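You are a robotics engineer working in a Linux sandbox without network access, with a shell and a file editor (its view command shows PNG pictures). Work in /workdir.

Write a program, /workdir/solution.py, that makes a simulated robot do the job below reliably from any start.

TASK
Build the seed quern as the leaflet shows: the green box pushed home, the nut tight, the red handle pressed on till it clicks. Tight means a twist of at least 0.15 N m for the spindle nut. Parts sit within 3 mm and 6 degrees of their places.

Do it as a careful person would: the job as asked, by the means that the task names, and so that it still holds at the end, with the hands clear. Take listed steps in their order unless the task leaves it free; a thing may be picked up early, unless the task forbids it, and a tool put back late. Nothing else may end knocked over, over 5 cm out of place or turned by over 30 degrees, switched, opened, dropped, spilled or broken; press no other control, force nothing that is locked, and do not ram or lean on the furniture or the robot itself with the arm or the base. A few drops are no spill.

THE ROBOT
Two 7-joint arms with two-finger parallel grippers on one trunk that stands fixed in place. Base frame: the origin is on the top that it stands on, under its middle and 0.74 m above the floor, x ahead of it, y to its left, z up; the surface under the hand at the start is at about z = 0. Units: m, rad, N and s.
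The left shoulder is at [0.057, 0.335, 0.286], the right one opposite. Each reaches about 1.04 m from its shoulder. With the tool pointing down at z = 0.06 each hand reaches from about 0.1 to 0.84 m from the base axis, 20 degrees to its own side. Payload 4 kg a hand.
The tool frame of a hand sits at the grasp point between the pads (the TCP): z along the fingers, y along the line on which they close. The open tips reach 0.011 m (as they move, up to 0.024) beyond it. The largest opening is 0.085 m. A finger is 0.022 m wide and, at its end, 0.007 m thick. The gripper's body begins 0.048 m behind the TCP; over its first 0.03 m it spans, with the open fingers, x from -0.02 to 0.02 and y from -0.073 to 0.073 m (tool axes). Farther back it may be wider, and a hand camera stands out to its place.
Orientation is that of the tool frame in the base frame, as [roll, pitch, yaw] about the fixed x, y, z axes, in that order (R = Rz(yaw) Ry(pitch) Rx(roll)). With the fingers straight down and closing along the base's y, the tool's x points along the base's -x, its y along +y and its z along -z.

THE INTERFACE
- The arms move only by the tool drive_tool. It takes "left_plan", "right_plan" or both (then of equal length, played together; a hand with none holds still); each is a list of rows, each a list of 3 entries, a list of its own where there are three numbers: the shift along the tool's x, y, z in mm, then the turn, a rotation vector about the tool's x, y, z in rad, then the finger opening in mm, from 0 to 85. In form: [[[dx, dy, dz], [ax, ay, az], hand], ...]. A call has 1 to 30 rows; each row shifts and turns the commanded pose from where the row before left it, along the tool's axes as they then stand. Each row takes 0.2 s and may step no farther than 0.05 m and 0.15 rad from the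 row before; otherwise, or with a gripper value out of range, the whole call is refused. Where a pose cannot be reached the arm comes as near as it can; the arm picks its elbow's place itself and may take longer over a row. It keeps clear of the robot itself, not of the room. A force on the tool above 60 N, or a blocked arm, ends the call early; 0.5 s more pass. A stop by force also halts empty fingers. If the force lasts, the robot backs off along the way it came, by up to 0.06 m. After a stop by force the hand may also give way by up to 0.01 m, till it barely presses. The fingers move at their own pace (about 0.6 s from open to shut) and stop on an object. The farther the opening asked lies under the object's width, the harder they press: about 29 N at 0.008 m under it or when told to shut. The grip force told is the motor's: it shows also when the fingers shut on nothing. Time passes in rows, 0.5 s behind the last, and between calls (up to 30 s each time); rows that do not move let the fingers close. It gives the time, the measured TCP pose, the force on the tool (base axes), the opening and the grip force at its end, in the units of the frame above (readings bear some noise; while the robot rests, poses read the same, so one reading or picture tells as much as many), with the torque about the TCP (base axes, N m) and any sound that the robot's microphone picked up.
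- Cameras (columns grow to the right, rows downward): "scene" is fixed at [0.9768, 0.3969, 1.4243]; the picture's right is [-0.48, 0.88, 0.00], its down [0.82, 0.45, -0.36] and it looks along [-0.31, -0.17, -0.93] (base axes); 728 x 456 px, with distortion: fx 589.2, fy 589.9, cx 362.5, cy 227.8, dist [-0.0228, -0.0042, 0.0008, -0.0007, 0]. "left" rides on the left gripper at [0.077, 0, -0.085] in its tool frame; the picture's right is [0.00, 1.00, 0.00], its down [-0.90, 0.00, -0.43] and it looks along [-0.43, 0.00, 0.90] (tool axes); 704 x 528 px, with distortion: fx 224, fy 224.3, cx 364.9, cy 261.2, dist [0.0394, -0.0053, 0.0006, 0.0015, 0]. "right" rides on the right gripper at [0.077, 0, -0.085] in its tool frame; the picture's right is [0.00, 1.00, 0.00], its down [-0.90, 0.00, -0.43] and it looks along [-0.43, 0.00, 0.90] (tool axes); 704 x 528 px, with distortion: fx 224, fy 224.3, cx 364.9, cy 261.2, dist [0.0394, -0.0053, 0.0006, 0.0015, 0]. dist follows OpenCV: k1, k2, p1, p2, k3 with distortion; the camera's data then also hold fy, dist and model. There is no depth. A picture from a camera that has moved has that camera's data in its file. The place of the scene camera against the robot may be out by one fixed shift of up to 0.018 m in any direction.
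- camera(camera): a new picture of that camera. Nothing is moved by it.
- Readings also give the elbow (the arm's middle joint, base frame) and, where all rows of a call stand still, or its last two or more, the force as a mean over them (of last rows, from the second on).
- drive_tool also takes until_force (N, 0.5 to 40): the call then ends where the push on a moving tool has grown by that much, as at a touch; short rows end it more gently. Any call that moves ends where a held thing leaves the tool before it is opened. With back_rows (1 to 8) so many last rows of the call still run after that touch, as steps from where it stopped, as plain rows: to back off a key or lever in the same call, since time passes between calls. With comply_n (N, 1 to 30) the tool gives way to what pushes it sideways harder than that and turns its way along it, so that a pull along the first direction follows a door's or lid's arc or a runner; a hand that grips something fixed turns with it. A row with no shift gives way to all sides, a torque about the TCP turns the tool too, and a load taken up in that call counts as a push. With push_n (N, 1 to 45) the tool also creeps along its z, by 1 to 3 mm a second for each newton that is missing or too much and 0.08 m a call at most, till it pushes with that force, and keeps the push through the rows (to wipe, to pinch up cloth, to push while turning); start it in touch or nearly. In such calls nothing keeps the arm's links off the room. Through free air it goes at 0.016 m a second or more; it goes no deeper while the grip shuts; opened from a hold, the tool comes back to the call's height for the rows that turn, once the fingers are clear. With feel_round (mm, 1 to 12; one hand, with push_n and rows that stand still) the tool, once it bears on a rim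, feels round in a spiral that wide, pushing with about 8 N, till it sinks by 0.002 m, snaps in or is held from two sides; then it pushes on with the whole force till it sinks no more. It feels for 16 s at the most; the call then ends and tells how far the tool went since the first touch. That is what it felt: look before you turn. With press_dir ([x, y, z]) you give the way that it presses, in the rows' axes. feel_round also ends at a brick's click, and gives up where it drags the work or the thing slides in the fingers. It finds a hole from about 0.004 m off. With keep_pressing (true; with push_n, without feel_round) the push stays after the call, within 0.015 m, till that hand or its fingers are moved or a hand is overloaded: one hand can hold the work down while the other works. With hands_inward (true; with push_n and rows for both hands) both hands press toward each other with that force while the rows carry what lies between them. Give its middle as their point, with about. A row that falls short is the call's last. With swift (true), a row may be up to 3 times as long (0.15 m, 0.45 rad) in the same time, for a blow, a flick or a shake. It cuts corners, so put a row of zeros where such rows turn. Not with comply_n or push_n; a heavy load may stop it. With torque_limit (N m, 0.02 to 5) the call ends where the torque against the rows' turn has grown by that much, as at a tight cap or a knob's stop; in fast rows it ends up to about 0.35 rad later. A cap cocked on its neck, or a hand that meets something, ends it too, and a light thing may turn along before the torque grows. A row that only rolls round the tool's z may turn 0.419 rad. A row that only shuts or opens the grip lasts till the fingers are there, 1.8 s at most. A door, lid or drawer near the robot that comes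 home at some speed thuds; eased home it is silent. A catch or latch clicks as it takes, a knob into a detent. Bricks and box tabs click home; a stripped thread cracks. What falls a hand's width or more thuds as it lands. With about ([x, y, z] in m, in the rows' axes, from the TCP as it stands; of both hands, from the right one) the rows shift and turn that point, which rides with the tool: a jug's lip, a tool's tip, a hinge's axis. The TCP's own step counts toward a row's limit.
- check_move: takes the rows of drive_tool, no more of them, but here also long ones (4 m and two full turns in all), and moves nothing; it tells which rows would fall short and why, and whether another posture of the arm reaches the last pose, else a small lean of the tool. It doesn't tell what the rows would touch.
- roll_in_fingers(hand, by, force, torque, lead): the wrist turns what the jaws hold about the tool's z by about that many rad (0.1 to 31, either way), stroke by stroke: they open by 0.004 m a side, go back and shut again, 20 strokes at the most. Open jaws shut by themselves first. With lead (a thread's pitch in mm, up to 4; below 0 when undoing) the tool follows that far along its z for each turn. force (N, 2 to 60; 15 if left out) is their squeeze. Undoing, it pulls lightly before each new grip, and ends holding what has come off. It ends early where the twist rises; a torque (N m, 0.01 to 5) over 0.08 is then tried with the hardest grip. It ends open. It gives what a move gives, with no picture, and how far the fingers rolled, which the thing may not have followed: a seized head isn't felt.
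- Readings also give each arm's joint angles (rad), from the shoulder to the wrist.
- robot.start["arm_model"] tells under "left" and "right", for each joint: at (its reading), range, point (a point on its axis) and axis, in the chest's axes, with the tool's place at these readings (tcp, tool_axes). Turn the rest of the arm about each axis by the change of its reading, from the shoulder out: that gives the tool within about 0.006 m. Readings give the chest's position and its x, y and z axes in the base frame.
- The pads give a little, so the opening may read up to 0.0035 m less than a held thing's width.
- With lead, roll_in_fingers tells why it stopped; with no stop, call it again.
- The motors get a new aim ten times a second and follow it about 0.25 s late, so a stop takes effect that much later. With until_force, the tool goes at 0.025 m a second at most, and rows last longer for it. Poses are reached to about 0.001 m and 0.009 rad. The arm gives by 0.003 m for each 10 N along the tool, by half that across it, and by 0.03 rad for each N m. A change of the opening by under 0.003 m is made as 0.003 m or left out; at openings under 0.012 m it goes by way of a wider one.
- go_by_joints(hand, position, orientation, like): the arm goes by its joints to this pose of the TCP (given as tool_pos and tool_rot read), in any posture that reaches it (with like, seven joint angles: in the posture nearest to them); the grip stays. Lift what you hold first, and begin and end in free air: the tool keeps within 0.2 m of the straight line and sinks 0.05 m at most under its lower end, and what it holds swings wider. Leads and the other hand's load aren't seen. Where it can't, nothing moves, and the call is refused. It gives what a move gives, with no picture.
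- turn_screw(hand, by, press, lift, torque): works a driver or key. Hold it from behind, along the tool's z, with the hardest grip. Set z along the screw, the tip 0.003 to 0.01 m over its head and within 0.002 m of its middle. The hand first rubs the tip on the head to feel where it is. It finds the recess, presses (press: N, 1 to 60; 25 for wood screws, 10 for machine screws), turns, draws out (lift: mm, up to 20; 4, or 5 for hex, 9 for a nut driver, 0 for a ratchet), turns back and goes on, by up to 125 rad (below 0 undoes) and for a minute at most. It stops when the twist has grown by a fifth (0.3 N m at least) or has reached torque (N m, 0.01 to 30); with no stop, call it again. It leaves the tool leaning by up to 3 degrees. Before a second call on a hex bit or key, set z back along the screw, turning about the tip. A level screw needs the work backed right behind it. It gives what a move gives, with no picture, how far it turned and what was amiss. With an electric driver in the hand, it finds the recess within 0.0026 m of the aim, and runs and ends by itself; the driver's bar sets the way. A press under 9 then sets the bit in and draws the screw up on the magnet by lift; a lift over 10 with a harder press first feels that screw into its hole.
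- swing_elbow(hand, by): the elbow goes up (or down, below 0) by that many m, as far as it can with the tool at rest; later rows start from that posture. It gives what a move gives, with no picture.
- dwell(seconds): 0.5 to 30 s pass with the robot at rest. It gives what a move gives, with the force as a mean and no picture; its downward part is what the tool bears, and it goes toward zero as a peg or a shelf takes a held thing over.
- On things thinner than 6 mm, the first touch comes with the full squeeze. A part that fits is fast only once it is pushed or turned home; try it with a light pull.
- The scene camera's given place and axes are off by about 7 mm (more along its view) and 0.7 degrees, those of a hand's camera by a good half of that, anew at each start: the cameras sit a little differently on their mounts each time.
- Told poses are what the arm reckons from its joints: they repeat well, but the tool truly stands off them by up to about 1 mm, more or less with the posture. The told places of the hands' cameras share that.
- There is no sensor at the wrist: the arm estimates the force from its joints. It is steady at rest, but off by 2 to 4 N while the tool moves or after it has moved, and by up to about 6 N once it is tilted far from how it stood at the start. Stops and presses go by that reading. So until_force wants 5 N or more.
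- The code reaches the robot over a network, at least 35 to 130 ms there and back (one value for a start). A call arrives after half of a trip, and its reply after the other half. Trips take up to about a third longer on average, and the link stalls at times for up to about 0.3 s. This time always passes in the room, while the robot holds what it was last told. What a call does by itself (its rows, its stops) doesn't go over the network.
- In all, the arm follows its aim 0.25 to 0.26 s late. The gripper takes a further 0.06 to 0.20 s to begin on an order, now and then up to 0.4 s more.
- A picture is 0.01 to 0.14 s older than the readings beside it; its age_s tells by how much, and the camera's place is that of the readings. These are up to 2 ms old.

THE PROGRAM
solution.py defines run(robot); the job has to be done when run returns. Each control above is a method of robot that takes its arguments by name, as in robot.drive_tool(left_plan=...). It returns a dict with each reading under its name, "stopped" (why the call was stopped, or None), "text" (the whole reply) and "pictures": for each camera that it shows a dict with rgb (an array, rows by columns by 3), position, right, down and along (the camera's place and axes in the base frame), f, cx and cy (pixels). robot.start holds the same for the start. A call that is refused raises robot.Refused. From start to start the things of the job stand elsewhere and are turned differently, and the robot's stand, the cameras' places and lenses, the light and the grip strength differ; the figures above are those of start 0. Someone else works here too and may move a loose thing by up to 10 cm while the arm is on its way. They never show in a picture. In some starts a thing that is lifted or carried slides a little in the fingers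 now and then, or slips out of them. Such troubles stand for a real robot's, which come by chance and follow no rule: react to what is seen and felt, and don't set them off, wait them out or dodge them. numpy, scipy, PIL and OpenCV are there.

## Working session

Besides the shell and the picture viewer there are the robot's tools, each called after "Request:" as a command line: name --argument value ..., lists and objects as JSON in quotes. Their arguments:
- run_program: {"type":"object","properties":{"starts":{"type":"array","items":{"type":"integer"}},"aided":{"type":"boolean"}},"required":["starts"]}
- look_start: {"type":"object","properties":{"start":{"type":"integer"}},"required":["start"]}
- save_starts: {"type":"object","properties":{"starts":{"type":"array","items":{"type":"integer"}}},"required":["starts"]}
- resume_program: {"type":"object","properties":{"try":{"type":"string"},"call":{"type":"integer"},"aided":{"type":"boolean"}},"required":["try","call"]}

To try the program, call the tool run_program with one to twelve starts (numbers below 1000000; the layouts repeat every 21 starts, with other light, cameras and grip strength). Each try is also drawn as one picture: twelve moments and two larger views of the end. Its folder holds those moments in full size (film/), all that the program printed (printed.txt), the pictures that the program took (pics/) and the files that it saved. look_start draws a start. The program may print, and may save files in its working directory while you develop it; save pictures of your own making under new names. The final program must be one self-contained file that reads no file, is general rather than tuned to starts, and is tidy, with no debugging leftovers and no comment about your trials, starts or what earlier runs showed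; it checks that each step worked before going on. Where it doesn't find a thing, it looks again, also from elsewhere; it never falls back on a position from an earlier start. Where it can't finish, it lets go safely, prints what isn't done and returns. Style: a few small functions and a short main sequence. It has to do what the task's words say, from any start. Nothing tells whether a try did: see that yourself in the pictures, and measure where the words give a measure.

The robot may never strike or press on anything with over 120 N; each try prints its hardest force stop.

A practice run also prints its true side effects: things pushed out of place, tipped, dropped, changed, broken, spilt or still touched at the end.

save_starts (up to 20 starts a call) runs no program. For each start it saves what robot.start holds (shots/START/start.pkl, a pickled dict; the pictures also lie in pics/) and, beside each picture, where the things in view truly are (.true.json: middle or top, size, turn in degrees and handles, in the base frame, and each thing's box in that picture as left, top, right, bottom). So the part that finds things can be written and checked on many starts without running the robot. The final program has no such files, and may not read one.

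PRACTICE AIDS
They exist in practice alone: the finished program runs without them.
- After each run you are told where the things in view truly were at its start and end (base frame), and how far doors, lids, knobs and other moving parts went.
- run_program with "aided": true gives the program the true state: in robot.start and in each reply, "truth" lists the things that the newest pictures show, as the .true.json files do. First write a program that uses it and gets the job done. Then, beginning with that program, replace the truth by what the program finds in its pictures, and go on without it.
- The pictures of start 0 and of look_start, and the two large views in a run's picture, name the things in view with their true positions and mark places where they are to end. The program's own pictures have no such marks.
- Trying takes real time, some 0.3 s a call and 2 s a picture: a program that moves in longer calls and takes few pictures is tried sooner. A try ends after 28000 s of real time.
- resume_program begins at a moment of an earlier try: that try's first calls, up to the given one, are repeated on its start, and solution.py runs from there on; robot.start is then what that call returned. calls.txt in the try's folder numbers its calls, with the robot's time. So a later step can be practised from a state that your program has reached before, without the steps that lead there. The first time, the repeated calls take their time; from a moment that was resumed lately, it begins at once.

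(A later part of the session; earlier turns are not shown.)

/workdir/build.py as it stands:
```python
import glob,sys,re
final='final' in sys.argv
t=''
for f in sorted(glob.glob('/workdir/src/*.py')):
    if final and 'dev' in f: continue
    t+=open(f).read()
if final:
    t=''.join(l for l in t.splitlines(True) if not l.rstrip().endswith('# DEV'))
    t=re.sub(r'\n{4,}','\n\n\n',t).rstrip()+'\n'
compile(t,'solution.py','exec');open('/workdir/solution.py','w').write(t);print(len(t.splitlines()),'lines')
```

```bash
cd /workdir && python3 build.py && cat src/30_find.py src/50_arm.py
```

```text
1767 lines


# ---------------------------------------------------------------- finding things

# Hue, saturation and brightness (logarithmic, against the grey board), each with its spread.
PAINTS = {
    "board": ((0, 999), (0.0, 0.035), (-0.05, 0.18)),
    "steel": ((55, 60), (0.05, 0.035), (0.25, 0.3)),
    "paper": ((0, 999), (0.02, 0.05), (0.7, 0.2)),
    "shade": ((0, 999), (0.02, 0.06), (-0.9, 0.4)),
    "brown": ((38, 6), (0.38, 0.12), (-0.3, 0.35)),
    "beige": ((54.5, 3), (0.38, 0.1), (0.15, 0.35)),
    "table": ((60.5, 2), (0.52, 0.05), (0.25, 0.2)),
    "green": ((125, 12), (0.18, 0.06), (-0.15, 0.5)),
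    "brass": ((72, 4.5), (1.0, 0.4), (-0.6, 0.55)),
    "red": ((5, 7), (0.8, 0.25), (-0.3, 0.45)),
}
PAINT_OF = {"board": "board", "leaflet": "paper", "base": "brown", "deck": "brown", "box": "green", "runner": "beige",
            "bed stone": "steel", "hopper": "brass", "handle": "red", "pillar": "beige", "nut": "steel"}
WOOD = np.float32([0.256, 0.453])
CELL = 4
LEVELS = np.arange(5, 190, 8)
GRID = np.stack(np.meshgrid(np.arange(60, 920, CELL), np.arange(-620, 660, CELL), indexing="ij"), -1)


def grid_at(height):
    return np.dstack([GRID, np.full(GRID.shape[:2], height)])


def cells(points):
    """The cells of the grid over which the points lie."""
    return tuple(np.clip(np.int32((points[:, :2] - GRID[0, 0]) / CELL + 0.5), 0, np.subtract(GRID.shape[:2], 1)).T)


def paint_numbers(view):
    """For each pixel the number of the paint that it shows."""
    logs = np.log(view.rgb + 4)
    pixels = view.project(grid_at(BOARD_TOP)[::2, ::2])
    seen = sample(logs, pixels)[sample(view.free, pixels) > 0.99]
    seen = seen[(np.ptp(seen, axis=1) < 0.25) & (seen[:, 1] > np.log(50)) & (seen[:, 1] < np.log(150))]
    grey = np.median(seen, axis=0) if len(seen) > 100 else np.log([100, 100, 100])
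    r, g, b = np.moveaxis(logs - np.float32(grey), 2, 0)
    tint = np.dstack([r - g, g - b])
    wood = np.float32((norm(tint - WOOD, axis=2) < 0.14) & (r + g + b > 0.1))
    wood = cv2.erode(wood, np.ones((13, 13)))[::4, ::4]
    sheen = cv2.GaussianBlur((tint[::4, ::4] - WOOD) * wood[..., None], (0, 0), 8)
    sheen /= cv2.GaussianBlur(wood, (0, 0), 8)[..., None] + 0.04
    tint -= cv2.resize(sheen, r.shape[::-1]) * np.minimum(norm(tint, axis=2, keepdims=True) / norm(WOOD), 1)
    colour = bearing(np.moveaxis(tint, 2, 0)), norm(tint, axis=2), (r + g + b) / 3
    misfit = [sum(((value - mean) / spread) ** 2 for value, (mean, spread) in zip(colour, paint)) for paint in PAINTS.values()]
    return np.where(np.min(misfit, axis=0) < 16, np.argmin(misfit, axis=0), 255).astype(np.uint8)


def paint_votes(views):
    """For each paint, level and cell of the grid, the share of the views that see that paint there."""
    votes = np.zeros((len(PAINTS), len(LEVELS), *GRID.shape[:2]), np.float32)
    total = np.full(votes.shape[1:], 0.3, np.float32)
    for view in views:
        numbers = paint_numbers(view)
        for level, height in enumerate(LEVELS):
            points = grid_at(height)
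            pixels = view.project(points)
            weight = sample(view.free, pixels) * np.minimum(400 / norm(points - view.eye, axis=2), 1.5) ** 2
            seen = sample(numbers, pixels, cv2.INTER_NEAREST)
            total[level] += weight
            for number in range(len(PAINTS)):
                votes[number, level] += weight * (seen == number)
    return dict(zip(PAINTS, votes / total))


def attitudes(name):
    """The ways in which a thing may rest, with its middle over the origin."""
    shape = SHAPES[name]
    if name == "leaflet":
        return [shift(z=BOARD_TOP) @ spin(a) @ pose(turn=(59, 0, 0)) for a in range(20, 161, 3)]
    if name == "board":
        return [spin(a) for a in range(0, 360, 3)]
    upright = [spin(a) for a in range(0, {"base": 360, "box": 360, "deck": 180}.get(name, 1), 6)]
    lying = [spin(a) @ pose(turn=(0, 90, 0)) for a in range(0, {"handle": 360, "pillar": 180}.get(name, 0), 15)]
    centred = [T @ pose(-shape.middle) for T in upright + lying]
    return [shift(z=BOARD_TOP - carry(T, shape.wire)[:, 2].min()) @ T for T in centred]


def relief(known):
    """For each cell of the grid, how high the known things reach."""
    heights = np.zeros(GRID.shape[:2], np.float32)
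    for thing in known:
        points = carry(thing.T, thing.shape.skin)
        np.maximum.at(heights, cells(points), points[:, 2])
    return heights


def no_room_for(name, known, lifts):
    """For each number of levels that the thing may lie above the board, the cells where it cannot be."""
    barred = np.zeros((lifts, *GRID.shape[:2]), bool)
    holding = cv2.dilate(relief(known), np.ones((2 * int(SHAPES[name].radius / CELL) + 1,) * 2))
    for thing, lift in itertools.product(known, range(lifts)):
        if thing.name == "board":
            x, y, _ = np.moveaxis(carry(inv(thing.T), grid_at(0)), 2, 0)
            barred[lift] |= (np.abs(x) > 560) | (np.abs(y - 20) > 280) | (y < 170) & (name == "leaflet")
            barred[lift] |= holding < LEVELS[lift] - 5
        else:
            barred[lift] |= thing.distance(grid_at(LEVELS[lift] + 12).reshape(-1, 3), 3).reshape(holding.shape) < 3
    return barred


def guesses(name, votes, barred):
    """Poses at which the thing's paint fills its shape and not its surroundings, the best first."""
    shape, paint, found = SHAPES[name], votes[PAINT_OF[name]], []
    for T in attitudes(name):
        wire = carry(T, shape.wire)
        span = int(np.abs(wire[:, :2]).max() / CELL) + 5
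        levels = np.flatnonzero((LEVELS > wire[:, 2].min() - 2) & (LEVELS < wire[:, 2].max() + 2))
        levels = levels[:1 if name == "board" else 9]
        steps = np.arange(-span, span + 1) * CELL
        points = np.stack(np.meshgrid(LEVELS[levels], steps, steps, indexing="ij"), -1)[..., [1, 2, 0]]
        depth = Body(shape, T).distance(points.reshape(-1, 3)).reshape(points.shape[:3])
        inside, around = depth < 1.5, (depth > 5) & (depth < 16)
        kernels = np.float32(inside / inside.sum() - 0.7 * around / around.sum())
        scores = np.zeros(barred.shape, np.float32)
        for lift in np.flatnonzero(~barred.all((1, 2))):
            for layer, kernel in zip(paint[levels[0] + lift:], kernels):
                scores[lift] += cv2.filter2D(layer, -1, kernel, borderType=cv2.BORDER_CONSTANT) * ~barred[lift]
        for lift, i, j in np.argwhere((scores == maximum_filter(scores, (3, 5, 5))) & (scores > 0.06)):
            found.append((scores[lift, i, j], shift(*GRID[i, j], LEVELS[lift] - LEVELS[0]) @ T))
    return [T for _, T in sorted(found, key=lambda guess: -guess[0])]


def nearest_views(views, point, count):
    seeing = [view for view in views if sample(view.free, view.project(point[None]))[0] > 0.99]
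    return sorted(seeing, key=lambda view: norm(view.eye - point))[:count]


def nudge(body, views):
    """The best of the small shifts of the body, judged by its edges, and its support."""
    shifts = np.array(list(itertools.product((-5, -2.5, 0, 2.5, 5), (-5, -2.5, 0, 2.5, 5), (0,))))
    merits, count = np.zeros(len(shifts)), 20
    for view in views:
        edges = view.outline([body])
        merits += view.agreement(view.project(edges[:, :3] + shifts[:, None]), view.trace(edges)[1]).sum(1)
        count += len(edges)
    return merits.max() / count, body.at(pose(shifts[merits.argmax()]) @ body.T)


def rests(body, heights):
    """The body as it is, set down on or beside what lies under it, and tipped the way in which it sinks lowest."""
    def set_down(tilt, ground=heights):
        T = turned_about(body.middle, tilt) @ body.T
        points = carry(T, body.shape.skin[::3])
        return body.at(shift(z=(ground[cells(points)] - points[:, 2]).max()) @ T)

    level = set_down((0, 0, 0))
    options = [level, set_down((0, 0, 0), cv2.erode(heights, np.ones((5, 5))))]
    for tilts in ((5, 10, 15), (24, 34)):
        tipped = min((set_down(tilt * spin(way)[:3, 0]) for tilt in tilts for way in range(0, 360, 20)),
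                     key=lambda tipped: tipped.middle[2])
        options += [tipped] * bool(tipped.middle[2] < level.middle[2] - 0.5)
    found = [body]
    for option in options:
        if abs(option.middle[2] - body.middle[2]) < 25 and all(np.abs(option.wire - old.wire).max() > 2 for old in found):
            found.append(option)
    return found


def settle(body, views, others, reaches=(5, 3.5, 2.5, 1.5, 1.5)):
    """Fits a loose thing; one that stands nearly upright is taken to stand upright."""
    body = refine(body, views, others, (9, 9, 3, 4, 4, 9), reaches)
    if angle_between(body.T[:3, 2], UP) < 5:
        upright = turned_about(body.middle, swing(body.T[:3, 2], UP)) @ body.T
        body = refine(body.at(upright), views, others, (9, 9, 1, 0, 0, 9), (2, 1.5))
    return body


def by_its_pin(runner, views, others):
    """The runner, turned to where its pin shows."""
    stone, pin = (Shape(piece) for piece in runner.shape.pieces)
    turned = [runner.T @ spin(angle) for angle in np.arange(0, 360, 1.5)]
    merits = [support([Body(pin, T)], views, [Body(stone, T), *others]) for T in turned]
    log("pin", round(max(merits), 2), np.argmax(merits) * 1.5, round(np.sort(merits)[-12], 2))  # DEV
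    if max(merits) < 0.15:
        return runner
    T = turned[int(np.argmax(merits))]
    seen = refine(Body(pin, T), views, [Body(stone, T), *others], (1, 1, 0, 0, 0, 0), (2, 1.5, 1.5))
    return runner.at(T @ spin(bearing(carry(inv(T), seen.middle))))


def bore_shows(handle, views, others):
    """How clearly the views show the dark bore in the handle's lower end; below 0 if they show a plain end."""
    face, evidence = Body(Shape(Lathe((0, 0), (6.3, 0), (0, 0.2))), handle.T), 0
    cores = circle(1.2, 0)[:, :3] + np.array(list(itertools.product((-1.5, 0, 1.5), (-1.5, 0, 1.5), (0,))))[:, None]
    for view in views:
        eye = carry(inv(handle.T), view.eye)
        if -eye[2] > 0.4 * norm(eye) and len(view.outline([face], others)) == len(face.wire):
            core, rim = (sample(view.rgb, view.project(points))[..., 0] for points in (carry(handle.T, cores), face.wire))
            evidence += min(200 / norm(eye), 1) ** 2 * (0.7 - core.mean(1).min() / np.median(rim))
    return evidence


def by_its_bore(handle, views, others):
    """The handle, turned end for end if the views show its bore at the other end."""
    twins = handle, handle.at(handle.T @ END_FOR_END)
    shows = [bore_shows(twin, views, others) for twin in twins]
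    log("bore", np.round(shows, 2))  # DEV
    return settle(twins[1], views, others, (3, 2, 1.5)) if shows[1] > shows[0] + 0.05 else handle


def by_its_ends(body, views, others):
    """The body or its twin turned half round, whichever the edges that tell them apart bear out."""
    twins, merits = (body, settle(body.at(body.T @ spin(180)), views, others, (3, 2, 1.5))), [0, 0]
    for (number, twin), view in itertools.product(enumerate(twins), views):
        outline, turned = view.outline([twin], others), twin.T @ spin(180)
        shared = KDTree(carry(turned, twin.shape.edges(carry(inv(turned), view.eye))[:, :3]))
        merits[number] += view.agreement(*view.trace(outline[shared.query(outline[:, :3])[0] > 2])).sum()
    log("way round", body.name, np.round(merits))  # DEV
    return twins[int(np.argmax(merits))]


def right_way_round(body, views, others):
    judge = {"runner": by_its_pin, "handle": by_its_bore, "box": by_its_ends, "base": by_its_ends}.get(body.name)
    return judge(body, views, others) if judge else body


def spot(name, views, votes, known, lifts=1, hints=()):
    """Poses that the thing may have, each with its support, the best first; hints are further poses to try."""
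    tries = {"pillar": 75, "nut": 40}.get(name, 16) * (1 + (lifts > 1))
    heights = relief([thing for thing in known if lifts > 1 or thing.name == "board"])
    rough = [Body(SHAPES[name], T, name) for T in guesses(name, votes, no_room_for(name, known, lifts))[:tries]]
    if name not in ("board", "leaflet", "base"):
        rough = [body for guess in rough for body in rests(guess, heights)]
    rough += [Body(SHAPES[name], T, name) for T in hints]
    rough = [nudge(body, nearest_views(views, body.middle, 5)) for body in rough]
    found, others = [], [thing for thing in known if thing.name != "board"]
    reaches = (16, 12, 8, 5, 3, 2) if name in ("board", "leaflet") else (5, 3.5, 2.5, 1.5, 1.5)
    for _, body in sorted(rough, key=lambda guess: -guess[0])[:max(8, tries // 3)]:
        near = nearest_views(views, body.middle, 6)
        if near:
            body = settle(body, near, others, reaches)
            found.append((support([body], near, others), body))
    return sorted(found, key=lambda guess: -guess[0])


# ---------------------------------------------------------------- arms

class Arm:
    def __init__(self, robot, side):
        self.robot, self.side = robot, side
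        self.sign = 1 if side == "left" else -1
        self.shoulder = np.array([58.0, 335 * self.sign, 286])
        self.rest = tool_at((450, 380 * self.sign, 290), 180)
        self.opening, self.sounds = 85.0, ""
        self.held, self.grip, self.width = None, None, None
        self.read(robot.start)
        self.aim = self.tool.copy()
        self.mount = inv(self.tool) @ camera_pose(robot.start["pictures"][side])

    def read(self, reply):
        self.tool = pose(np.array(reply[self.side + "_tool_pos"]) * 1000)
        self.tool[:3, :3] = Rotation.from_euler("xyz", reply[self.side + "_tool_rot"]).as_matrix()
        about = self.easy_yaw(self.tool[:3, 3]) - self.sign * np.degrees(reply[self.side + "_joint angles"][6])
        self.yaw = about + wrap(split_tool(self.tool)[1] - about)
        self.gap = reply[self.side + "_finger_gap"] * 1000
        self.reply = reply
        self.sounds += str(reply.get("heard", ""))
        if self.held:
            self.held.T = self.tool @ self.grip
            if self.gap < max(self.width - 4.5, 1) or "left the tool" in str(reply["stopped"]):
                raise Trouble(f"the {self.forget('lost').name} slipped out of the fingers")

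    def forget(self, state):
        """Notes that the hand holds its part no longer; gives the part."""
        part, self.held = self.held, None
        if part:
            part.state = state
        return part

    def do(self, control, **given):
        """Calls a control that leaves the tool at a pose of its own choosing."""
        try:
            self.read(control(**given))
        finally:
            self.aim = self.tool.copy()

    def reset(self):
        """Goes to the rest pose in the usual posture."""
        angles = Rotation.from_matrix(self.rest[:3, :3]).as_euler("xyz")
        self.do(self.robot.go_by_joints, hand=self.side, position=(self.rest[:3, 3] / 1000).tolist(),
                orientation=angles.tolist(), like=[0, 0.35, 0, 1.5, 0, 1.3, 0])

    def easy_yaw(self, p):
        """The yaw at which the wrist is in the middle of its range."""
        return 180 * self.sign + 1.1 * bearing(p - self.shoulder)

    def reaches(self, T):
        """Whether the wrist can be where this tool pose needs it, and bend as far, with the elbow up."""
        wrist = carry(T, (0, 0, -310)) - self.shoulder
        span = norm(wrist)
        if not 260 < span < 724:
            return False
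        along = (span ** 2 + 421 ** 2 - 314 ** 2) / (2 * span)
        elbow = along * unit(wrist) + np.sqrt(421 ** 2 - along ** 2) * unit(UP - wrist[2] * wrist / span ** 2)
        return angle_between(wrist - elbow, T[:3, 2]) < 113

    def ease(self, T):
        """The pose, leant toward the shoulder as far as the reach calls for."""
        p = T[:3, 3]
        way = unit(np.cross(UP, self.shoulder - p))
        leant = (turned_about(p, lean * way) @ T for lean in range(0, 41, 4))
        return next((T for T in leant if self.reaches(T)), T)

    def strain(self, T):
        """How awkward the pose is."""
        p, yaw, lean = split_tool(T)
        twist = abs(wrap(yaw - self.easy_yaw(p)))
        return norm(lean) / 5 + twist / 60 + max(twist - 120, 0) / 12 + norm(p - self.shoulder) / 300

    def bodies(self, T):
        """The hand and what it holds, with the tool at T."""
        return [Body(gripper(round(max(self.gap, self.opening))), T)] + ([self.held.at(T @ self.grip)] if self.held else [])

    def path(self, start, goal, step):
        """Evenly spaced poses up to the goal, turning the way the wrist can."""
        (p0, yaw0, lean0), (p1, yaw1, lean1) = split_tool(start), split_tool(goal)
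        yaw0 = self.yaw + wrap(yaw0 - self.yaw)
        yaw1, easy = yaw0 + wrap(yaw1 - yaw0), self.easy_yaw(p1)
        if abs(yaw1 - easy) > 185 and abs(yaw1 - yaw0) > 10:
            yaw1 = easy + wrap(yaw1 - easy)
        n = int(max(norm(p1 - p0) / step, (abs(yaw1 - yaw0) + norm(lean1 - lean0)) / 8)) + 1
        return [tool_at(p0 + t * (p1 - p0), yaw0 + t * (yaw1 - yaw0), lean0 + t * (lean1 - lean0))
                for t in np.arange(1, n + 1) / n]

    def follow(self, poses, **options):
        """Drives through the poses; tells whether the arm got to the last one."""
        for first in range(0, len(poses), 30):
            rows = []
            for T in poses[first:first + 30]:
                step, self.aim = inv(self.aim) @ T, T
                rows.append([step[:3, 3].tolist(), np.radians(turn_of(step)).tolist(), float(self.opening)])
            try:
                self.read(self.robot.drive_tool(**{self.side + "_plan": rows}, **options))
            finally:
                miss = inv(self.aim) @ self.tool
                short = self.reply["stopped"] or norm(miss[:3, 3]) > 5 or norm(turn_of(miss)) > 2.5
                self.aim = self.tool.copy() if short else self.aim @ pose(0.4 * miss[:3, 3], 0.4 * turn_of(miss))
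            if short:
                log("short", self.side, str(self.reply["stopped"])[:70], miss[:3, 3].round(1), turn_of(miss).round(1), self.reply[self.side + "_joint angles"])  # DEV
                return False
        return True

    def move(self, goal, step=40, **options):
        return self.follow(self.path(self.aim, goal, step) + [goal], **options)

    def feel(self, goal, force=8, step=3):
        """Moves slowly; tells whether it got there without meeting that force."""
        return self.move(goal, step, until_force=force)

    def press(self, force):
        """Pushes along the fingers with that force for a moment."""
        self.do(self.robot.drive_tool, **{self.side + "_plan": [[[0, 0, 0], [0, 0, 0], self.opening]] * 10}, push_n=force)

    def roll(self, angle, torque):
        """Screws on what is between the fingers; tells whether it took that torque."""
        self.forget("loose")
        self.do(self.robot.roll_in_fingers, hand=self.side, by=np.radians(angle), lead=THREAD_PITCH, torque=torque, force=20)
        self.opening = self.gap
        return "torque asked for" in str(self.reply["stopped"])

    def fingers(self, opening):
        self.opening = float(np.clip(opening, 0, 85))
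        self.follow([self.aim])

    def hold(self, part, width):
        """Shuts the fingers on the part, which they centre between them."""
        self.fingers(width - 10)
        if not -4.5 < self.gap - width < 3:
            self.fingers(width + 12)
            raise Trouble(f"the fingers missed the {part.name}")
        self.held, self.grip, self.width, part.state = part, inv(self.tool) @ part.T, width, "held"

    def release(self, room=12):
        self.forget("loose")
        self.fingers(self.width + room)

    def look(self):
        view = View(self.robot.camera(camera=self.side)["pictures"][self.side], self)
        note_view(view)  # DEV
        return view
```

```bash
cd /workdir && cat src/60_bench.py
```

```text
# ---------------------------------------------------------------- the workplace

SAFE_HEIGHT = 100
OVERVIEW = [(470, 100, 270), (560, 200, 180), (520, 300, 90), (450, 330, 0)]
OFFSETS = [(0, 0, 0), (70, 50, -60), (-10, -60, -30)]
ORDER = ["base"] + ["pillar"] * 4 + ["deck", "box", "bed stone", "runner", "nut", "hopper", "handle"]
SURE = {"pillar": 0.4, "handle": 0.35, "nut": 0.6}


class Bench:
    """The arms and all that is known about the things around them."""

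    def __init__(self, robot):
        self.arms = [Arm(robot, "left"), Arm(robot, "right")]
        self.board, self.ground, self.fixed = None, [TABLE], []
        self.parts = [Part(name) for name in ORDER]
        self.base = self.parts[0]

    def those(self, *states):
        return [part for part in self.parts if part.state in states]

    def to_do(self):
        return [part.name for part in self.those("lost", "loose", "held")]

    def things(self, *but):
        """What stands about."""
        return [thing for thing in self.fixed + self.those("built", "loose") if thing not in but]

    def named(self, name):
        part = next(part for part in self.parts if part.name == name)
        if part.state == "lost":
            raise Trouble(f"the {name} is not to be found")
        return part

    def other(self, arm):
        return self.arms[arm is self.arms[0]]

    def arm_for(self, point):
        return min(self.arms, key=lambda arm: norm(arm.shoulder - point))

    def travel(self, arm, goal, alone=True):
        """Goes up, over and down to the goal; unless told otherwise the other arm gets out of the way first."""
        other = self.other(arm)
        if alone and norm(other.tool[:3, 3] - other.rest[:3, 3]) > 20:
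            self.travel(other, other.rest, alone=False)
        for height in range(120, 381, 20):
            up, over = (arm.ease(shift(z=max(height - T[2, 3], 0)) @ T) for T in (arm.aim, goal))
            across = [arm.ease(T) for T in arm.path(up, over, 25 if arm.held else 40)]
            passing = [arm.bodies(T) for T in [up] + across]
            if all(min(body.wire[:, 2].min() for body in hand) > SAFE_HEIGHT - 10 and clearance(hand, self.things()) > 18
                   for hand in passing):
                break
        route = arm.path(arm.aim, up, 25) + across + arm.path(over, goal, 25) + [goal]
        if not arm.follow(smooth(arm, route)):
            raise Trouble(f"the {arm.side} arm did not get where it was sent")

    def look_from(self, arm, T):
        """A view from that tool pose, or from as far above it as keeps the hand clear."""
        if not arm.held:
            arm.opening = 85
        poses = [arm.ease(shift(z=up) @ T) for up in range(0, 300, 10)]
        self.travel(arm, next((T for T in poses if clearance(arm.bodies(T), self.things()) > 15), poses[-1]))
        return sight_held(arm) if arm.held else arm.look()

    def runway(self):
        return Body(RUNWAY, self.base.T)


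def smooth(arm, route):
    """The route without needless stops and with no step longer than a row may be."""
    poses = [arm.aim]
    for T in route[:-1]:
        step = inv(poses[-1]) @ T
        count = int(np.ceil(max(norm(step[:3, 3]) / 48, norm(turn_of(step)) / 8.4) - 0.001))
        poses += [poses[-1] @ pose(step[:3, 3] * k / count, turn_of(step) * k / count) for k in range(1, count + 1)]
    return poses[1:] + [route[-1]] * 2


def overview(bench, offset):
    """Pictures of the whole workplace from both hands."""
    return [bench.look_from(arm, pose(offset) @ tool_at((x, y * arm.sign, 290), yaw * arm.sign))
            for arm in bench.arms for x, y, yaw in OVERVIEW]


def look_round(bench, point, offset):
    """Pictures of the surroundings of a point from three sides."""
    arm = bench.arm_for(point)
    above = np.add((*point[:2], 210), offset)
    return [bench.look_from(arm, tool_at(above, arm.easy_yaw(above) + turn) @ shift(x=25)) for turn in (-110, 0, 110)]


def calibrate(bench, arm, base, far_view):
    """Corrects the place of the arm's camera by pictures of the base from three sides."""
    views = [far_view]
    for turn, height in ((90, 165), (0, 130), (-90, 130)):
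        yaw = arm.easy_yaw(base.middle) + turn * arm.sign
        views.append(bench.look_from(arm, tool_at((*base.middle[:2], height), yaw) @ shift(x=-35)))
    mount = arm.mount
    fitted = refine(base, views, [], (9, 9, 0, 0, 0, 5), (16, 12, 9, 6, 4, 3, 2, 1.5, 1.5), tune=arm)
    log("calibrated", arm.side, fitted, [round(support([fitted], [v], []), 2) for v in views], (inv(mount) @ arm.mount)[:3, 3].round(1))  # DEV
    if min(support([fitted], [view], []) for view in views[1:]) < 0.55:
        arm.mount = mount
        raise Trouble("the base is not where it seemed to be")
    base.T = fitted.T
    return views[1:]


def only(name, views, votes, known):
    merit, body = next(iter(spot(name, views, votes, known)), (0, None))
    if merit < 0.35:
        raise Trouble(f"the {name} is not to be seen")
    return right_way_round(body, nearest_views(views, body.middle, 6), [])


def laid_flat(body, height, views):
    """Fits a thing that is known to lie level at that height."""
    level = body.at(pose((*body.T[:2, 3], height), (0, 0, bearing(body.T[:, 0]))))
    return refine(level, views, [], (9, 9, 0, 0, 0, 3), (12, 8, 5, 3, 2, 1.5))


def survey(bench, offset):
    """Finds the board, the leaflet and the base, calibrates the cameras, and finds the loose parts."""
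    views = overview(bench, offset)
    votes = paint_votes(views)
    board = only("board", views, votes, [])
    bench.fixed = [only("leaflet", views, votes, [board])]
    base = laid_flat(only("base", views, votes, [board]), BOARD_TOP, views)
    for arm in bench.arms[::-1]:
        views += calibrate(bench, arm, base, next(view for view in views if view.arm is arm))
    bench.board, bench.base.T, bench.base.state = laid_flat(board, 0, views), base.T, "built"
    bench.ground = [TABLE, Body(Shape(board.shape.pieces[0]), bench.board.T)]
    bench.fixed = [settle(bench.fixed[0], views, []), Body(Shape(*board.shape.pieces[1:]), bench.board.T, "rack")]
    log("board", bench.board, *bench.fixed)  # DEV
    locate(bench, views)


def take_stock(bench, offset):
    """Finds the quern and the loose parts again after a mishap."""
    views = overview(bench, offset)
    find_quern(bench, views)
    locate(bench, views)
    if [part for part in bench.those("loose") if gone(bench, part, views)]:
        locate(bench, views)


def find_quern(bench, views):
    """Finds what is built so far, also if it has been moved far."""
    built, near = bench.those("built"), nearest_views(views, bench.base.middle, 5)
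    motions = [np.eye(4)]
    if support(built, near, bench.things(*built)) < 0.3:
        seen = guesses("base", paint_votes(views), no_room_for("base", [bench.board], 1))
        motions += [T @ inv(bench.base.T) for T in seen if T[:3, 0] @ bench.base.T[:3, 0] > 0][:10]
    fits = []
    for motion in motions:
        moved = [part.at(motion @ part.T) for part in built]
        motion = align(moved, near, [], (9, 9, 0, 0, 0, 5), (12, 8, 5, 3, 2, 1.5)) @ motion
        fits.append((support([part.at(motion @ part.T) for part in built], near, []), motion))
    merit, motion = max(fits, key=lambda fit: fit[0])
    log("found quern", round(merit, 2), (carry(motion, bench.base.middle) - bench.base.middle).round(1), turn_of(motion)[2].round(1), len(fits))  # DEV
    for part in built if merit > 0.3 else ():
        part.T = motion @ part.T


def locate(bench, views=None):
    """Looks for the lost parts, again and from elsewhere as long as one is missing."""
    for offset in OFFSETS:
        lost = sorted(bench.those("lost"), key=lambda part: -part.shape.radius)
        if not lost:
            return
        views = list(views or overview(bench, offset))
        for part in [part for part in lost if part.T is not None][:2]:
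            views += look_round(bench, part.middle, offset)
        note_search(bench, views)  # DEV
        votes = paint_votes(views)
        for name in dict.fromkeys(part.name for part in lost):
            seek(bench, [part for part in lost if part.name == name], views, votes)
        views = None


def seek(bench, wanted, views, votes):
    """Picks out lost parts of one kind; those seen before may have fallen straight down, or onto other things."""
    name, doubted = wanted[0].name, []
    hints = [shift(z=-fall) @ part.T for part in wanted if part.T is not None for fall in np.arange(0, part.T[2, 3] + 4, 4)]
    for merit, body in spot(name, views, votes, [bench.board] + bench.things(), 17 if hints else 1, hints):
        if not wanted or merit < 0.12 or len(doubted) > 3:
            break
        if overlaps(body, bench.things()) or any(norm(body.middle - place) < 5 for place in doubted):
            continue
        body = right_way_round(body, nearest_views(views, body.middle, 6), bench.things())
        log("spotted", round(merit, 2), body)  # DEV
        sure = merit > SURE.get(name, 0.45) and not hints
        if sure or examine(bench, bench.arm_for(body.middle), body) and not overlaps(body, bench.things()):
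            part = wanted.pop(0)
            part.T, part.state = body.T, "loose"
        else:
            doubted.append(body.middle)


def overlaps(body, things):
    """Whether a good share of the body lies within the things."""
    skin = carry(body.T, body.shape.skin[::5])
    return any((thing.distance(skin, 0) < -0.6).mean() > 0.15 for thing in things)


def examine(bench, arm, part):
    """Measures a loose part from two sides; gives the views, or nothing if it is not there."""
    middle, others = part.middle, bench.things(part)
    height = max(part.wire[:, 2].max() + 45, 60 + part.shape.radius, SAFE_HEIGHT + 20)
    easy = arm.easy_yaw(middle)
    yaws = sorted((easy - 50, easy + 50), key=lambda yaw: abs(yaw - arm.yaw))
    views = [bench.look_from(arm, tool_at((*middle[:2], height), yaw)) for yaw in yaws]
    seen = settle(nudge(part, views)[1], views, others)
    merits = [support([seen], [view], others) for view in views]
    log("examined", np.round(merits, 2), seen, "moved", (seen.middle - part.middle).round(1))  # DEV
    show(views, [seen], others)  # DEV
    if np.mean(merits) < 0.6 * SURE.get(part.name, 0.6) + 0.03 or min(merits) < 0.12:
        return []
    if part.name == "handle" and lying(seen):
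        views += [bench.look_from(arm, end_on(arm, T)) for T in (seen.T, seen.T @ END_FOR_END)]
        seen = settle(seen, views, others, (3, 2, 1.5))
        show(views[-2:], [seen], others)  # DEV
    part.T = right_way_round(seen, views, others).T
    return views


def end_on(arm, T):
    """A tool pose from which the camera sees the lower end of a handle that lies at T."""
    ahead = unit(T[:3, 2] * (1, 1, 0))
    camera = T[:3, 3] - 115 * ahead + 85 * UP
    easy = arm.easy_yaw(camera)
    return tool_at(camera, easy + np.clip(wrap(bearing(ahead) - easy), -115, 115)) @ shift(x=-77)


def gone(bench, part, views):
    """Whether the views show that a loose part is lost; if it is still there, its pose is renewed."""
    views, others = nearest_views(views, part.middle, 4), bench.things(part)
    if len(marks([part], views, others)) > 0.4 * len(part.shape.wire):
        seen = settle(nudge(part, views)[1], views, others)
        merit = support([seen], views, others)
        if merit < 0.35 or norm(seen.middle - part.middle) > 3: log("neighbour", part, round(merit, 2), (seen.middle - part.middle).round(1))  # DEV
        if merit > 0.4:
            part.T = seen.T
        if merit < 0.17:
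            part.state = "lost"
    return part.state == "lost"


def sight_quern(bench, views):
    """Brings the place of what is built so far up to date; gives by how much it was off."""
    built = bench.those("built")
    others = bench.things(*built)
    motion = align(built, views, others, (5, 5, 1, 0, 0, 2), (6, 4, 3, 2, 1.5, 1.5))
    moved = [part.at(motion @ part.T) for part in built]
    merit = support(moved, views, others)
    log("quern", round(merit, 2), (moved[0].middle - built[0].middle).round(1), turn_of(motion)[2].round(2))  # DEV
    show(views[-1:], moved, others)  # DEV
    if merit < 0.3:
        raise Trouble("the quern is not where it was")
    for part, now in zip(built, moved):
        part.T = now.T
    return motion


def sight_held(arm):
    """Measures how the part sits in the fingers, in which it may have slid; gives the view, with the part ruled out."""
    view, part, axes = arm.look(), arm.held, arm.tool[:3, :3]
    seen = refine(part, [view], [], (0.12, 0.5, 0.12, 0.2, 0.12, 0.5), (3, 2, 1.5, 1.5), axes)
    slides = [shift(z=down) for down in (0, 4, 8, 13)] + [turned_about((0, 0, 12), (0, tip, 0)) for tip in (-16, -7, 7, 16)]
    slid = [refine(part.at(arm.tool @ slide @ arm.grip), [view], [], (1, 0.5, 2, 0.2, 2, 2), (6, 4, 3, 2, 1.5, 1.5), axes)
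            for slide in slides]
    merits = [support([fit], [view], []) for fit in slid]
    log("held", part.name, round(support([seen], [view], []), 2), np.round(merits, 2), axes.T @ (seen.middle - part.middle), "free", axes.T @ (slid[int(np.argmax(merits))].middle - part.middle), turn_of(inv(arm.tool) @ slid[int(np.argmax(merits))].T @ inv(arm.grip)).round(1), "gap", round(arm.gap, 1))  # DEV
    if max(merits) > support([seen], [view], []) + 0.1:
        log("SLID")  # DEV
        seen = slid[int(np.argmax(merits))]
    show([view], [seen], [])  # DEV
    part.T, arm.grip = seen.T, inv(arm.tool) @ seen.T
    view.hide(part.shape.pieces, part.T)
    return view
```

```bash
cd /workdir && cat src/70_grasp.py
```

```text
# ---------------------------------------------------------------- taking and setting down

PRICE_OF_REGRIP = 14


def grasps(arm, part):
    """Tool poses at which the fingers would shut on the part, as (cost, pose, width)."""
    R = part.T[:3, :3]
    level = unit(np.cross(R[:, 2], UP)) if abs(R[2, 2]) < 0.999 else R[:, 0]
    for rank, (point, width, depth, axis) in enumerate(GRIPS["lying " * lying(part) + part.name]):
        across = [pose(turn=a * R[:, 2])[:3, :3] @ level for a in range(0, 360, 12)]
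        for closing in across if axis is None else (R[:, axis], -R[:, axis]):
            for lean in (0, -8, 8, -16, 16, -24, 24, -32, 32) if abs(closing[2]) < 0.2 else ():
                ahead = pose(turn=lean * closing)[:3, :3] @ unit(closing * closing[2] - UP)
                T = pose(carry(part.T, point))
                T[:3, :3] = np.c_[np.cross(closing, ahead), closing, ahead]
                for short in (0, 2.5, 5):
                    if depth - short >= 1.5:
                        yield 1.5 * rank + short + arm.strain(T), T @ shift(z=depth - short - fingertip(width)), width


def room_to_grasp(bench, part, T, width):
    """The opening with which the hand best gets to T, and the gap that it then keeps from other things."""
    shut, best = [Body(gripper(min(width + 5, 85)), T)], (0, -1)
    for opening in (min(width + extra, 85) for extra in (24, 14, 8)):
        way = [Body(gripper(opening), T @ shift(z=-back)) for back in (0, 12, 25, 45, 70)]
        if clearance(shut + way[:1], bench.ground + [part], 3) > 1.6:
            best = max(best, (opening, clearance(way + shut, bench.things(part), 8)), key=lambda option: option[1])
        if best[1] > 5:
            break
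    return best


def best_grasp(bench, arms, part, price):
    """The cheapest grasp as (arm, pose, width, opening); price tells what follows from a grip."""
    least, best = np.inf, None
    for cost, T, width, arm in sorted(((*grasp, arm) for arm in arms for grasp in grasps(arm, part)), key=lambda grasp: grasp[0]):
        if cost > least - 1:
            break
        if arm.reaches(T) and arm.reaches(shift(z=40) @ T):
            cost += min(price(arm, inv(T) @ part.T, width), PRICE_OF_REGRIP)
            opening, gap = room_to_grasp(bench, part, T, width) if cost < least else (0, 0)
            if gap > 1.2 and cost + 12 / gap - 1.5 < least:
                least, best = cost + 12 / gap - 1.5, (arm, T, width, opening)
    if not best:
        raise Trouble(f"the {part.name} cannot be grasped")
    log("grasp", best[0].side, Body(None, best[1], "tool"), "width", best[2], "opening", best[3], "cost", round(least, 1))  # DEV
    return best


def best_place(bench, arm, part, grip, width, places):
    """The easiest of the places for a part held with this grip, as (cost, its number)."""
    things, tools = bench.things(part), np.array(places) @ inv(grip)
    options = sorted((arm.strain(T), n) for n, T in enumerate(tools) if arm.reaches(T) and arm.reaches(shift(z=60) @ T))
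    for cost, number in options[:20]:
        hands = [Body(gripper(min(width + extra, 85)), shift(z=up) @ tools[number]) for extra, up in ((0, 0), (12, 0), (12, 25))]
        if clearance(hands, things, 3) > 2 and clearance(hands, bench.ground, 3) > 0.5:
            return cost, number
    return np.inf, None


def approach(bench, arm, part):
    """Makes sure where a loose part and its neighbours are; gives the views, or nothing if one had to be sought."""
    views = examine(bench, arm, part)
    if not views:
        part.state = "lost"
        raise Trouble(f"the {part.name} is not where it was")
    near = [other for other in bench.those("loose") if other is not part and norm(other.middle - part.middle) < 230]
    if [other for other in near if gone(bench, other, views)]:
        locate(bench)
        return []
    return views


def take(bench, part, grasp, views):
    """Checks the part from just above it, grasps it and lifts it."""
    arm, T, width, opening = grasp
    grip, others, arm.opening = inv(T) @ part.T, bench.things(part), opening
    back = max(fingertip(opening) + 10 - carry(grip, part.shape.wire)[:, 2].min(), 20)
    bench.travel(arm, T @ shift(z=-back))
    view = arm.look()
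    seen = refine(settle(part, views + [view], others, (3, 2, 1.5)), [view], others, (1, 1, 0, 0, 0, 0.5), (2, 1.5))
    log("take", arm.side, round(support([seen], [view], others), 2), (seen.middle - part.middle).round(1))  # DEV
    show([view], [seen], others)  # DEV
    if support([seen], [view], others) < 0.2:
        part.state = "lost"
        raise Trouble(f"the {part.name} has been moved")
    T, part.T = pose(seen.middle - part.middle) @ T, seen.T
    if not arm.feel(T, 8, 5):
        raise Trouble(f"the fingers met something on their way to the {part.name}")
    arm.hold(part, width)
    if part.name == "box":
        draw_out(bench, arm)
    arm.move(shift(z=30) @ arm.tool, 10)
    sight_held(arm)


def draw_out(bench, arm):
    """Draws the held box out from under the deck, if any of it is there."""
    x, y, z = carry(inv(bench.base.T), arm.held.wire).T
    under = (np.abs(x) < 95) & (np.abs(y) < 85) & (z > 20) & (z < 72)
    if under.any():
        arm.move(shift(z=2) @ pose(-(y[under].max() + 88) * bench.base.T[:3, 1]) @ arm.tool, 8)


def leave(arm, room=12, back=45):
    """Opens the fingers and draws them off the part."""
    arm.release(room)
    arm.move(arm.aim @ shift(z=-back), 15)


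def lower(arm, place, rise, force=8):
    """Lowers the held part onto its place; gives how far above it the part has come to rest."""
    arm.move(shift(z=rise + 3) @ place @ inv(arm.grip), 5)
    log("above", (arm.held.T[:3, 3] - place[:3, 3]).round(1), "tilt", round(angle_between(arm.held.T[:3, 2], place[:3, 2]), 2))  # DEV
    arm.feel(shift(z=-1) @ place @ inv(arm.grip), force)
    log("lowered", (arm.held.T[:3, 3] - place[:3, 3]).round(1), arm.reply[arm.side + "_ft_force"])  # DEV
    return arm.held.T[2, 3] - place[2, 3]


def spare_places(bench, part):
    """For the roomiest spots on the board, the poses in which the part could rest there, tilted as it is."""
    resting = pose((*-part.middle[:2], BOARD_TOP - part.wire[:, 2].min())) @ part.T
    spots = carry(bench.board.T, list(itertools.product(range(-360, 361, 20), range(-110, 111, 20), [BOARD_TOP + 8])))
    room = np.min([thing.distance(spots, 200) for thing in bench.things() + [bench.runway()]], axis=0)
    merit = np.minimum(room - part.shape.radius, 45) - 0.06 * norm(spots - (480, 0, 0), axis=1)
    for x, y, _ in spots[np.argsort(-merit)[:60]]:
        places = [shift(x, y) @ spin(angle) @ resting for angle in range(0, 360, 20)]
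        yield [T for T in places if clearance([part.at(T)], bench.things()) > 12]


def set_level(part):
    """The pose in which the part comes to rest on the board."""
    axis = part.T[:3, 2]
    T = turned_about(part.middle, swing(axis, unit(axis * (1, 1, 0)) if lying(part) else UP)) @ part.T
    return shift(z=BOARD_TOP - part.at(T).wire[:, 2].min()) @ T


def put_aside(bench, arm):
    """Sets the held part down where it has room, level if the hand can do that."""
    part = arm.held
    hanging = part.at(tool_at((0, 0, 0), 0) @ arm.grip)
    for resting in (hanging.at(set_level(hanging)), hanging):
        for places in itertools.islice(filter(None, spare_places(bench, resting)), 25):
            cost, number = best_place(bench, arm, part, arm.grip, arm.width, places)
            if cost < PRICE_OF_REGRIP:
                log("park", part.name, part.at(places[number]))  # DEV
                bench.look_from(arm, shift(z=30) @ places[number] @ inv(arm.grip))
                lower(arm, places[number], 6)
                leave(arm)
                part.T = set_level(part)
                return
    raise Trouble(f"there is no room to set the {part.name} down")


def meeting_pose(arm):
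    return pose((480, 0, 230), (-45 * arm.sign, 0, 0)) @ spin(270 * arm.sign) @ FINGERS_DOWN


def price_of_passing(part, grip, width):
    """A lying part can be passed on if its top end, which points away from the camera, stands well out."""
    ends = carry(grip, [(0, 0, 0), (0, 0, 2 * part.shape.middle[2])])
    top = ends[:, 0].argmin() if part.name == "pillar" else 1
    return 0 if width < 30 and ends[top, 0] < {"pillar": -44, "handle": -34}[part.name] else np.inf


def pass_on(bench, giver):
    """Hands a lying pillar or handle to the other hand, which takes it by its top end; gives that arm."""
    taker, part = bench.other(giver), giver.held
    if giver.grip[0, 2] > 0:
        giver.grip = giver.grip @ shift(z=2 * part.shape.middle[2]) @ pose(turn=(180, 0, 0))
    bench.travel(giver, meeting_pose(giver) @ pose(-carry(giver.grip, part.shape.middle)))
    sight_held(giver)
    (point, width, depth, _), axis = GRIPS[part.name][0], meeting_pose(taker)[:3, 2]

    def grasp():
        T = pose(carry(part.T, point), swing(axis, -part.T[:3, 2]))
        T[:3, :3] = T[:3, :3] @ meeting_pose(taker)[:3, :3]
        return T @ shift(z=depth - fingertip(width))

    taker.opening = width + 24
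    bench.travel(taker, grasp() @ shift(z=-90), alone=False)
    views = []
    for back in (60, 25):
        taker.move(grasp() @ shift(z=-back), 15)
        views.append(taker.look())
        hand = giver.bodies(giver.tool)[:1]
        seen = refine(part, views, hand, (3, 3, 3, 1, 1, 1), (8, 6, 4, 3, 2, 1.5, 1.5))
        log("offered", round(support([seen], views, hand), 2), (seen.middle - part.middle).round(1), turn_of(seen.T @ inv(part.T)).round(1))  # DEV
        show(views[-1:], [seen], hand)  # DEV
        part.T = seen.T
    if part.name == "handle" and bore_shows(part.at(part.T @ END_FOR_END), views, hand) > 0.2:
        giver.grip = giver.grip @ END_FOR_END
        raise Trouble("the handle is held the wrong way round")
    if not taker.feel(grasp(), 8, 5):
        raise Trouble(f"the hands could not pass the {part.name}")
    taker.hold(part, width)
    giver.held = None
    leave(giver, 20, 110)
    bench.travel(giver, giver.rest, alone=False)
    taker.read(giver.reply)
    return taker


def pick_up(bench, part, price):
    """Picks the part up, if need be with a grip that is only good for putting it aside; gives the arm."""
    for arm in bench.arms:
        if arm.held is part:
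            return arm
        if arm.held:
            put_aside(bench, arm)
    for _ in range(3):
        arm = best_grasp(bench, bench.arms, part, price)[0]
        views = approach(bench, arm, part)
        if views:
            take(bench, part, best_grasp(bench, [arm], part, price), views)
            return arm
    raise Trouble(f"the things around the {part.name} do not stay where they were seen")


def move_aside(bench, part):
    put_aside(bench, pick_up(bench, part, lambda *grip: 0))


def askew(grip):
    return angle_between(grip[:3, 2], -UP) > 5


def fetch(bench, part, *stations):
    """Gets the part into a hand that can bring it to one place of each station; gives that arm."""
    def price(arm, grip, width):
        if lying(part):
            return price_of_passing(part, grip, width)
        if part.name == "nut" and askew(grip):
            return np.inf
        return max(best_place(bench, arm, part, grip, width, places())[0] for places in stations)

    for _ in range(3):
        arm = pick_up(bench, part, price)
        if price(arm, arm.grip, arm.width) < PRICE_OF_REGRIP + 3:
            return pass_on(bench, arm) if lying(part) else arm
        put_aside(bench, arm)
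    raise Trouble(f"no grip brings the {part.name} to its place")


def hover(bench, arm, places, rise):
    """Brings the held part to that height over one of its places, sighting it and the quern; gives the place."""
    number = best_place(bench, arm, arm.held, arm.grip, arm.width, places())[1]
    if number is None:
        raise Trouble(f"the hand cannot bring the {arm.held.name} to its place")
    views = [bench.look_from(arm, shift(z=rise + 30) @ places()[number] @ inv(arm.grip) @ shift(x=-55))]
    sight_quern(bench, views)
    T = shift(z=rise + 8) @ places()[number] @ inv(arm.grip)
    arm.follow(arm.path(arm.aim, shift(z=max(arm.aim[2, 3] - T[2, 3], 0)) @ T, 20))
    arm.move(T, 15)
    views.append(sight_held(arm))
    sight_quern(bench, views)
    if arm.held.name == "handle":
        runner = bench.named("runner")
        runner.T = by_its_pin(runner, views, bench.things(runner)).T
    return places()[number]


def set_on(bench, part, places, rise):
    """Sets a part onto or into one of its places, which it leaves when lifted by rise; gives the arm and the place."""
    arm = fetch(bench, part, places)
    for _ in range(3):
        place = hover(bench, arm, places, rise)
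        if lower(arm, place, rise) < 3:
            leave(arm)
            return arm, place
        arm.move(shift(z=rise + 8) @ place @ inv(arm.grip), 8)
    put_aside(bench, arm)
    raise Trouble(f"the {part.name} does not go onto its place")


def is_at(bench, part, places, within):
    """Whether a loose part is at one of the places already, as after a slip over it."""
    def near(limit):
        return any(norm(T[:3, 3] - part.T[:3, 3]) < limit for T in places())

    if part.state != "loose" or not near(within + 5):
        return False
    sight_quern(bench, approach(bench, bench.arm_for(part.middle), part) or overview(bench, OFFSETS[0]))
    return near(within)


def confirm(bench, arm, part, place):
    """Looks whether the part that was let go sits at its place, and if so counts it as built."""
    view, others, part.T = arm.look(), bench.things(part), place
    place = sight_quern(bench, [view]) @ place
    seen = refine(part.at(place), [view], others, (2, 2, 1, 0, 0, 2), (5, 3, 2, 1.5, 1.5))
    merit, off = support([seen], [view], others), seen.T[:3, 3] - place[:3, 3]
    log("confirm", part.name, round(merit, 2), off.round(1), turn_of(inv(place) @ seen.T).round(1))  # DEV
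    show([view], [seen], others)  # DEV
    if merit < 0.25 or norm(off) > 2.8:
        part.state = "lost"
        raise Trouble(f"the {part.name} does not sit at its place")
    part.T, part.state = seen.T, "built"


def install(bench, part, places, rise):
    if is_at(bench, part, places, 2.5):
        part.state = "built"
    else:
        arm, place = set_on(bench, part, places, rise)
        confirm(bench, arm, part, place)
```

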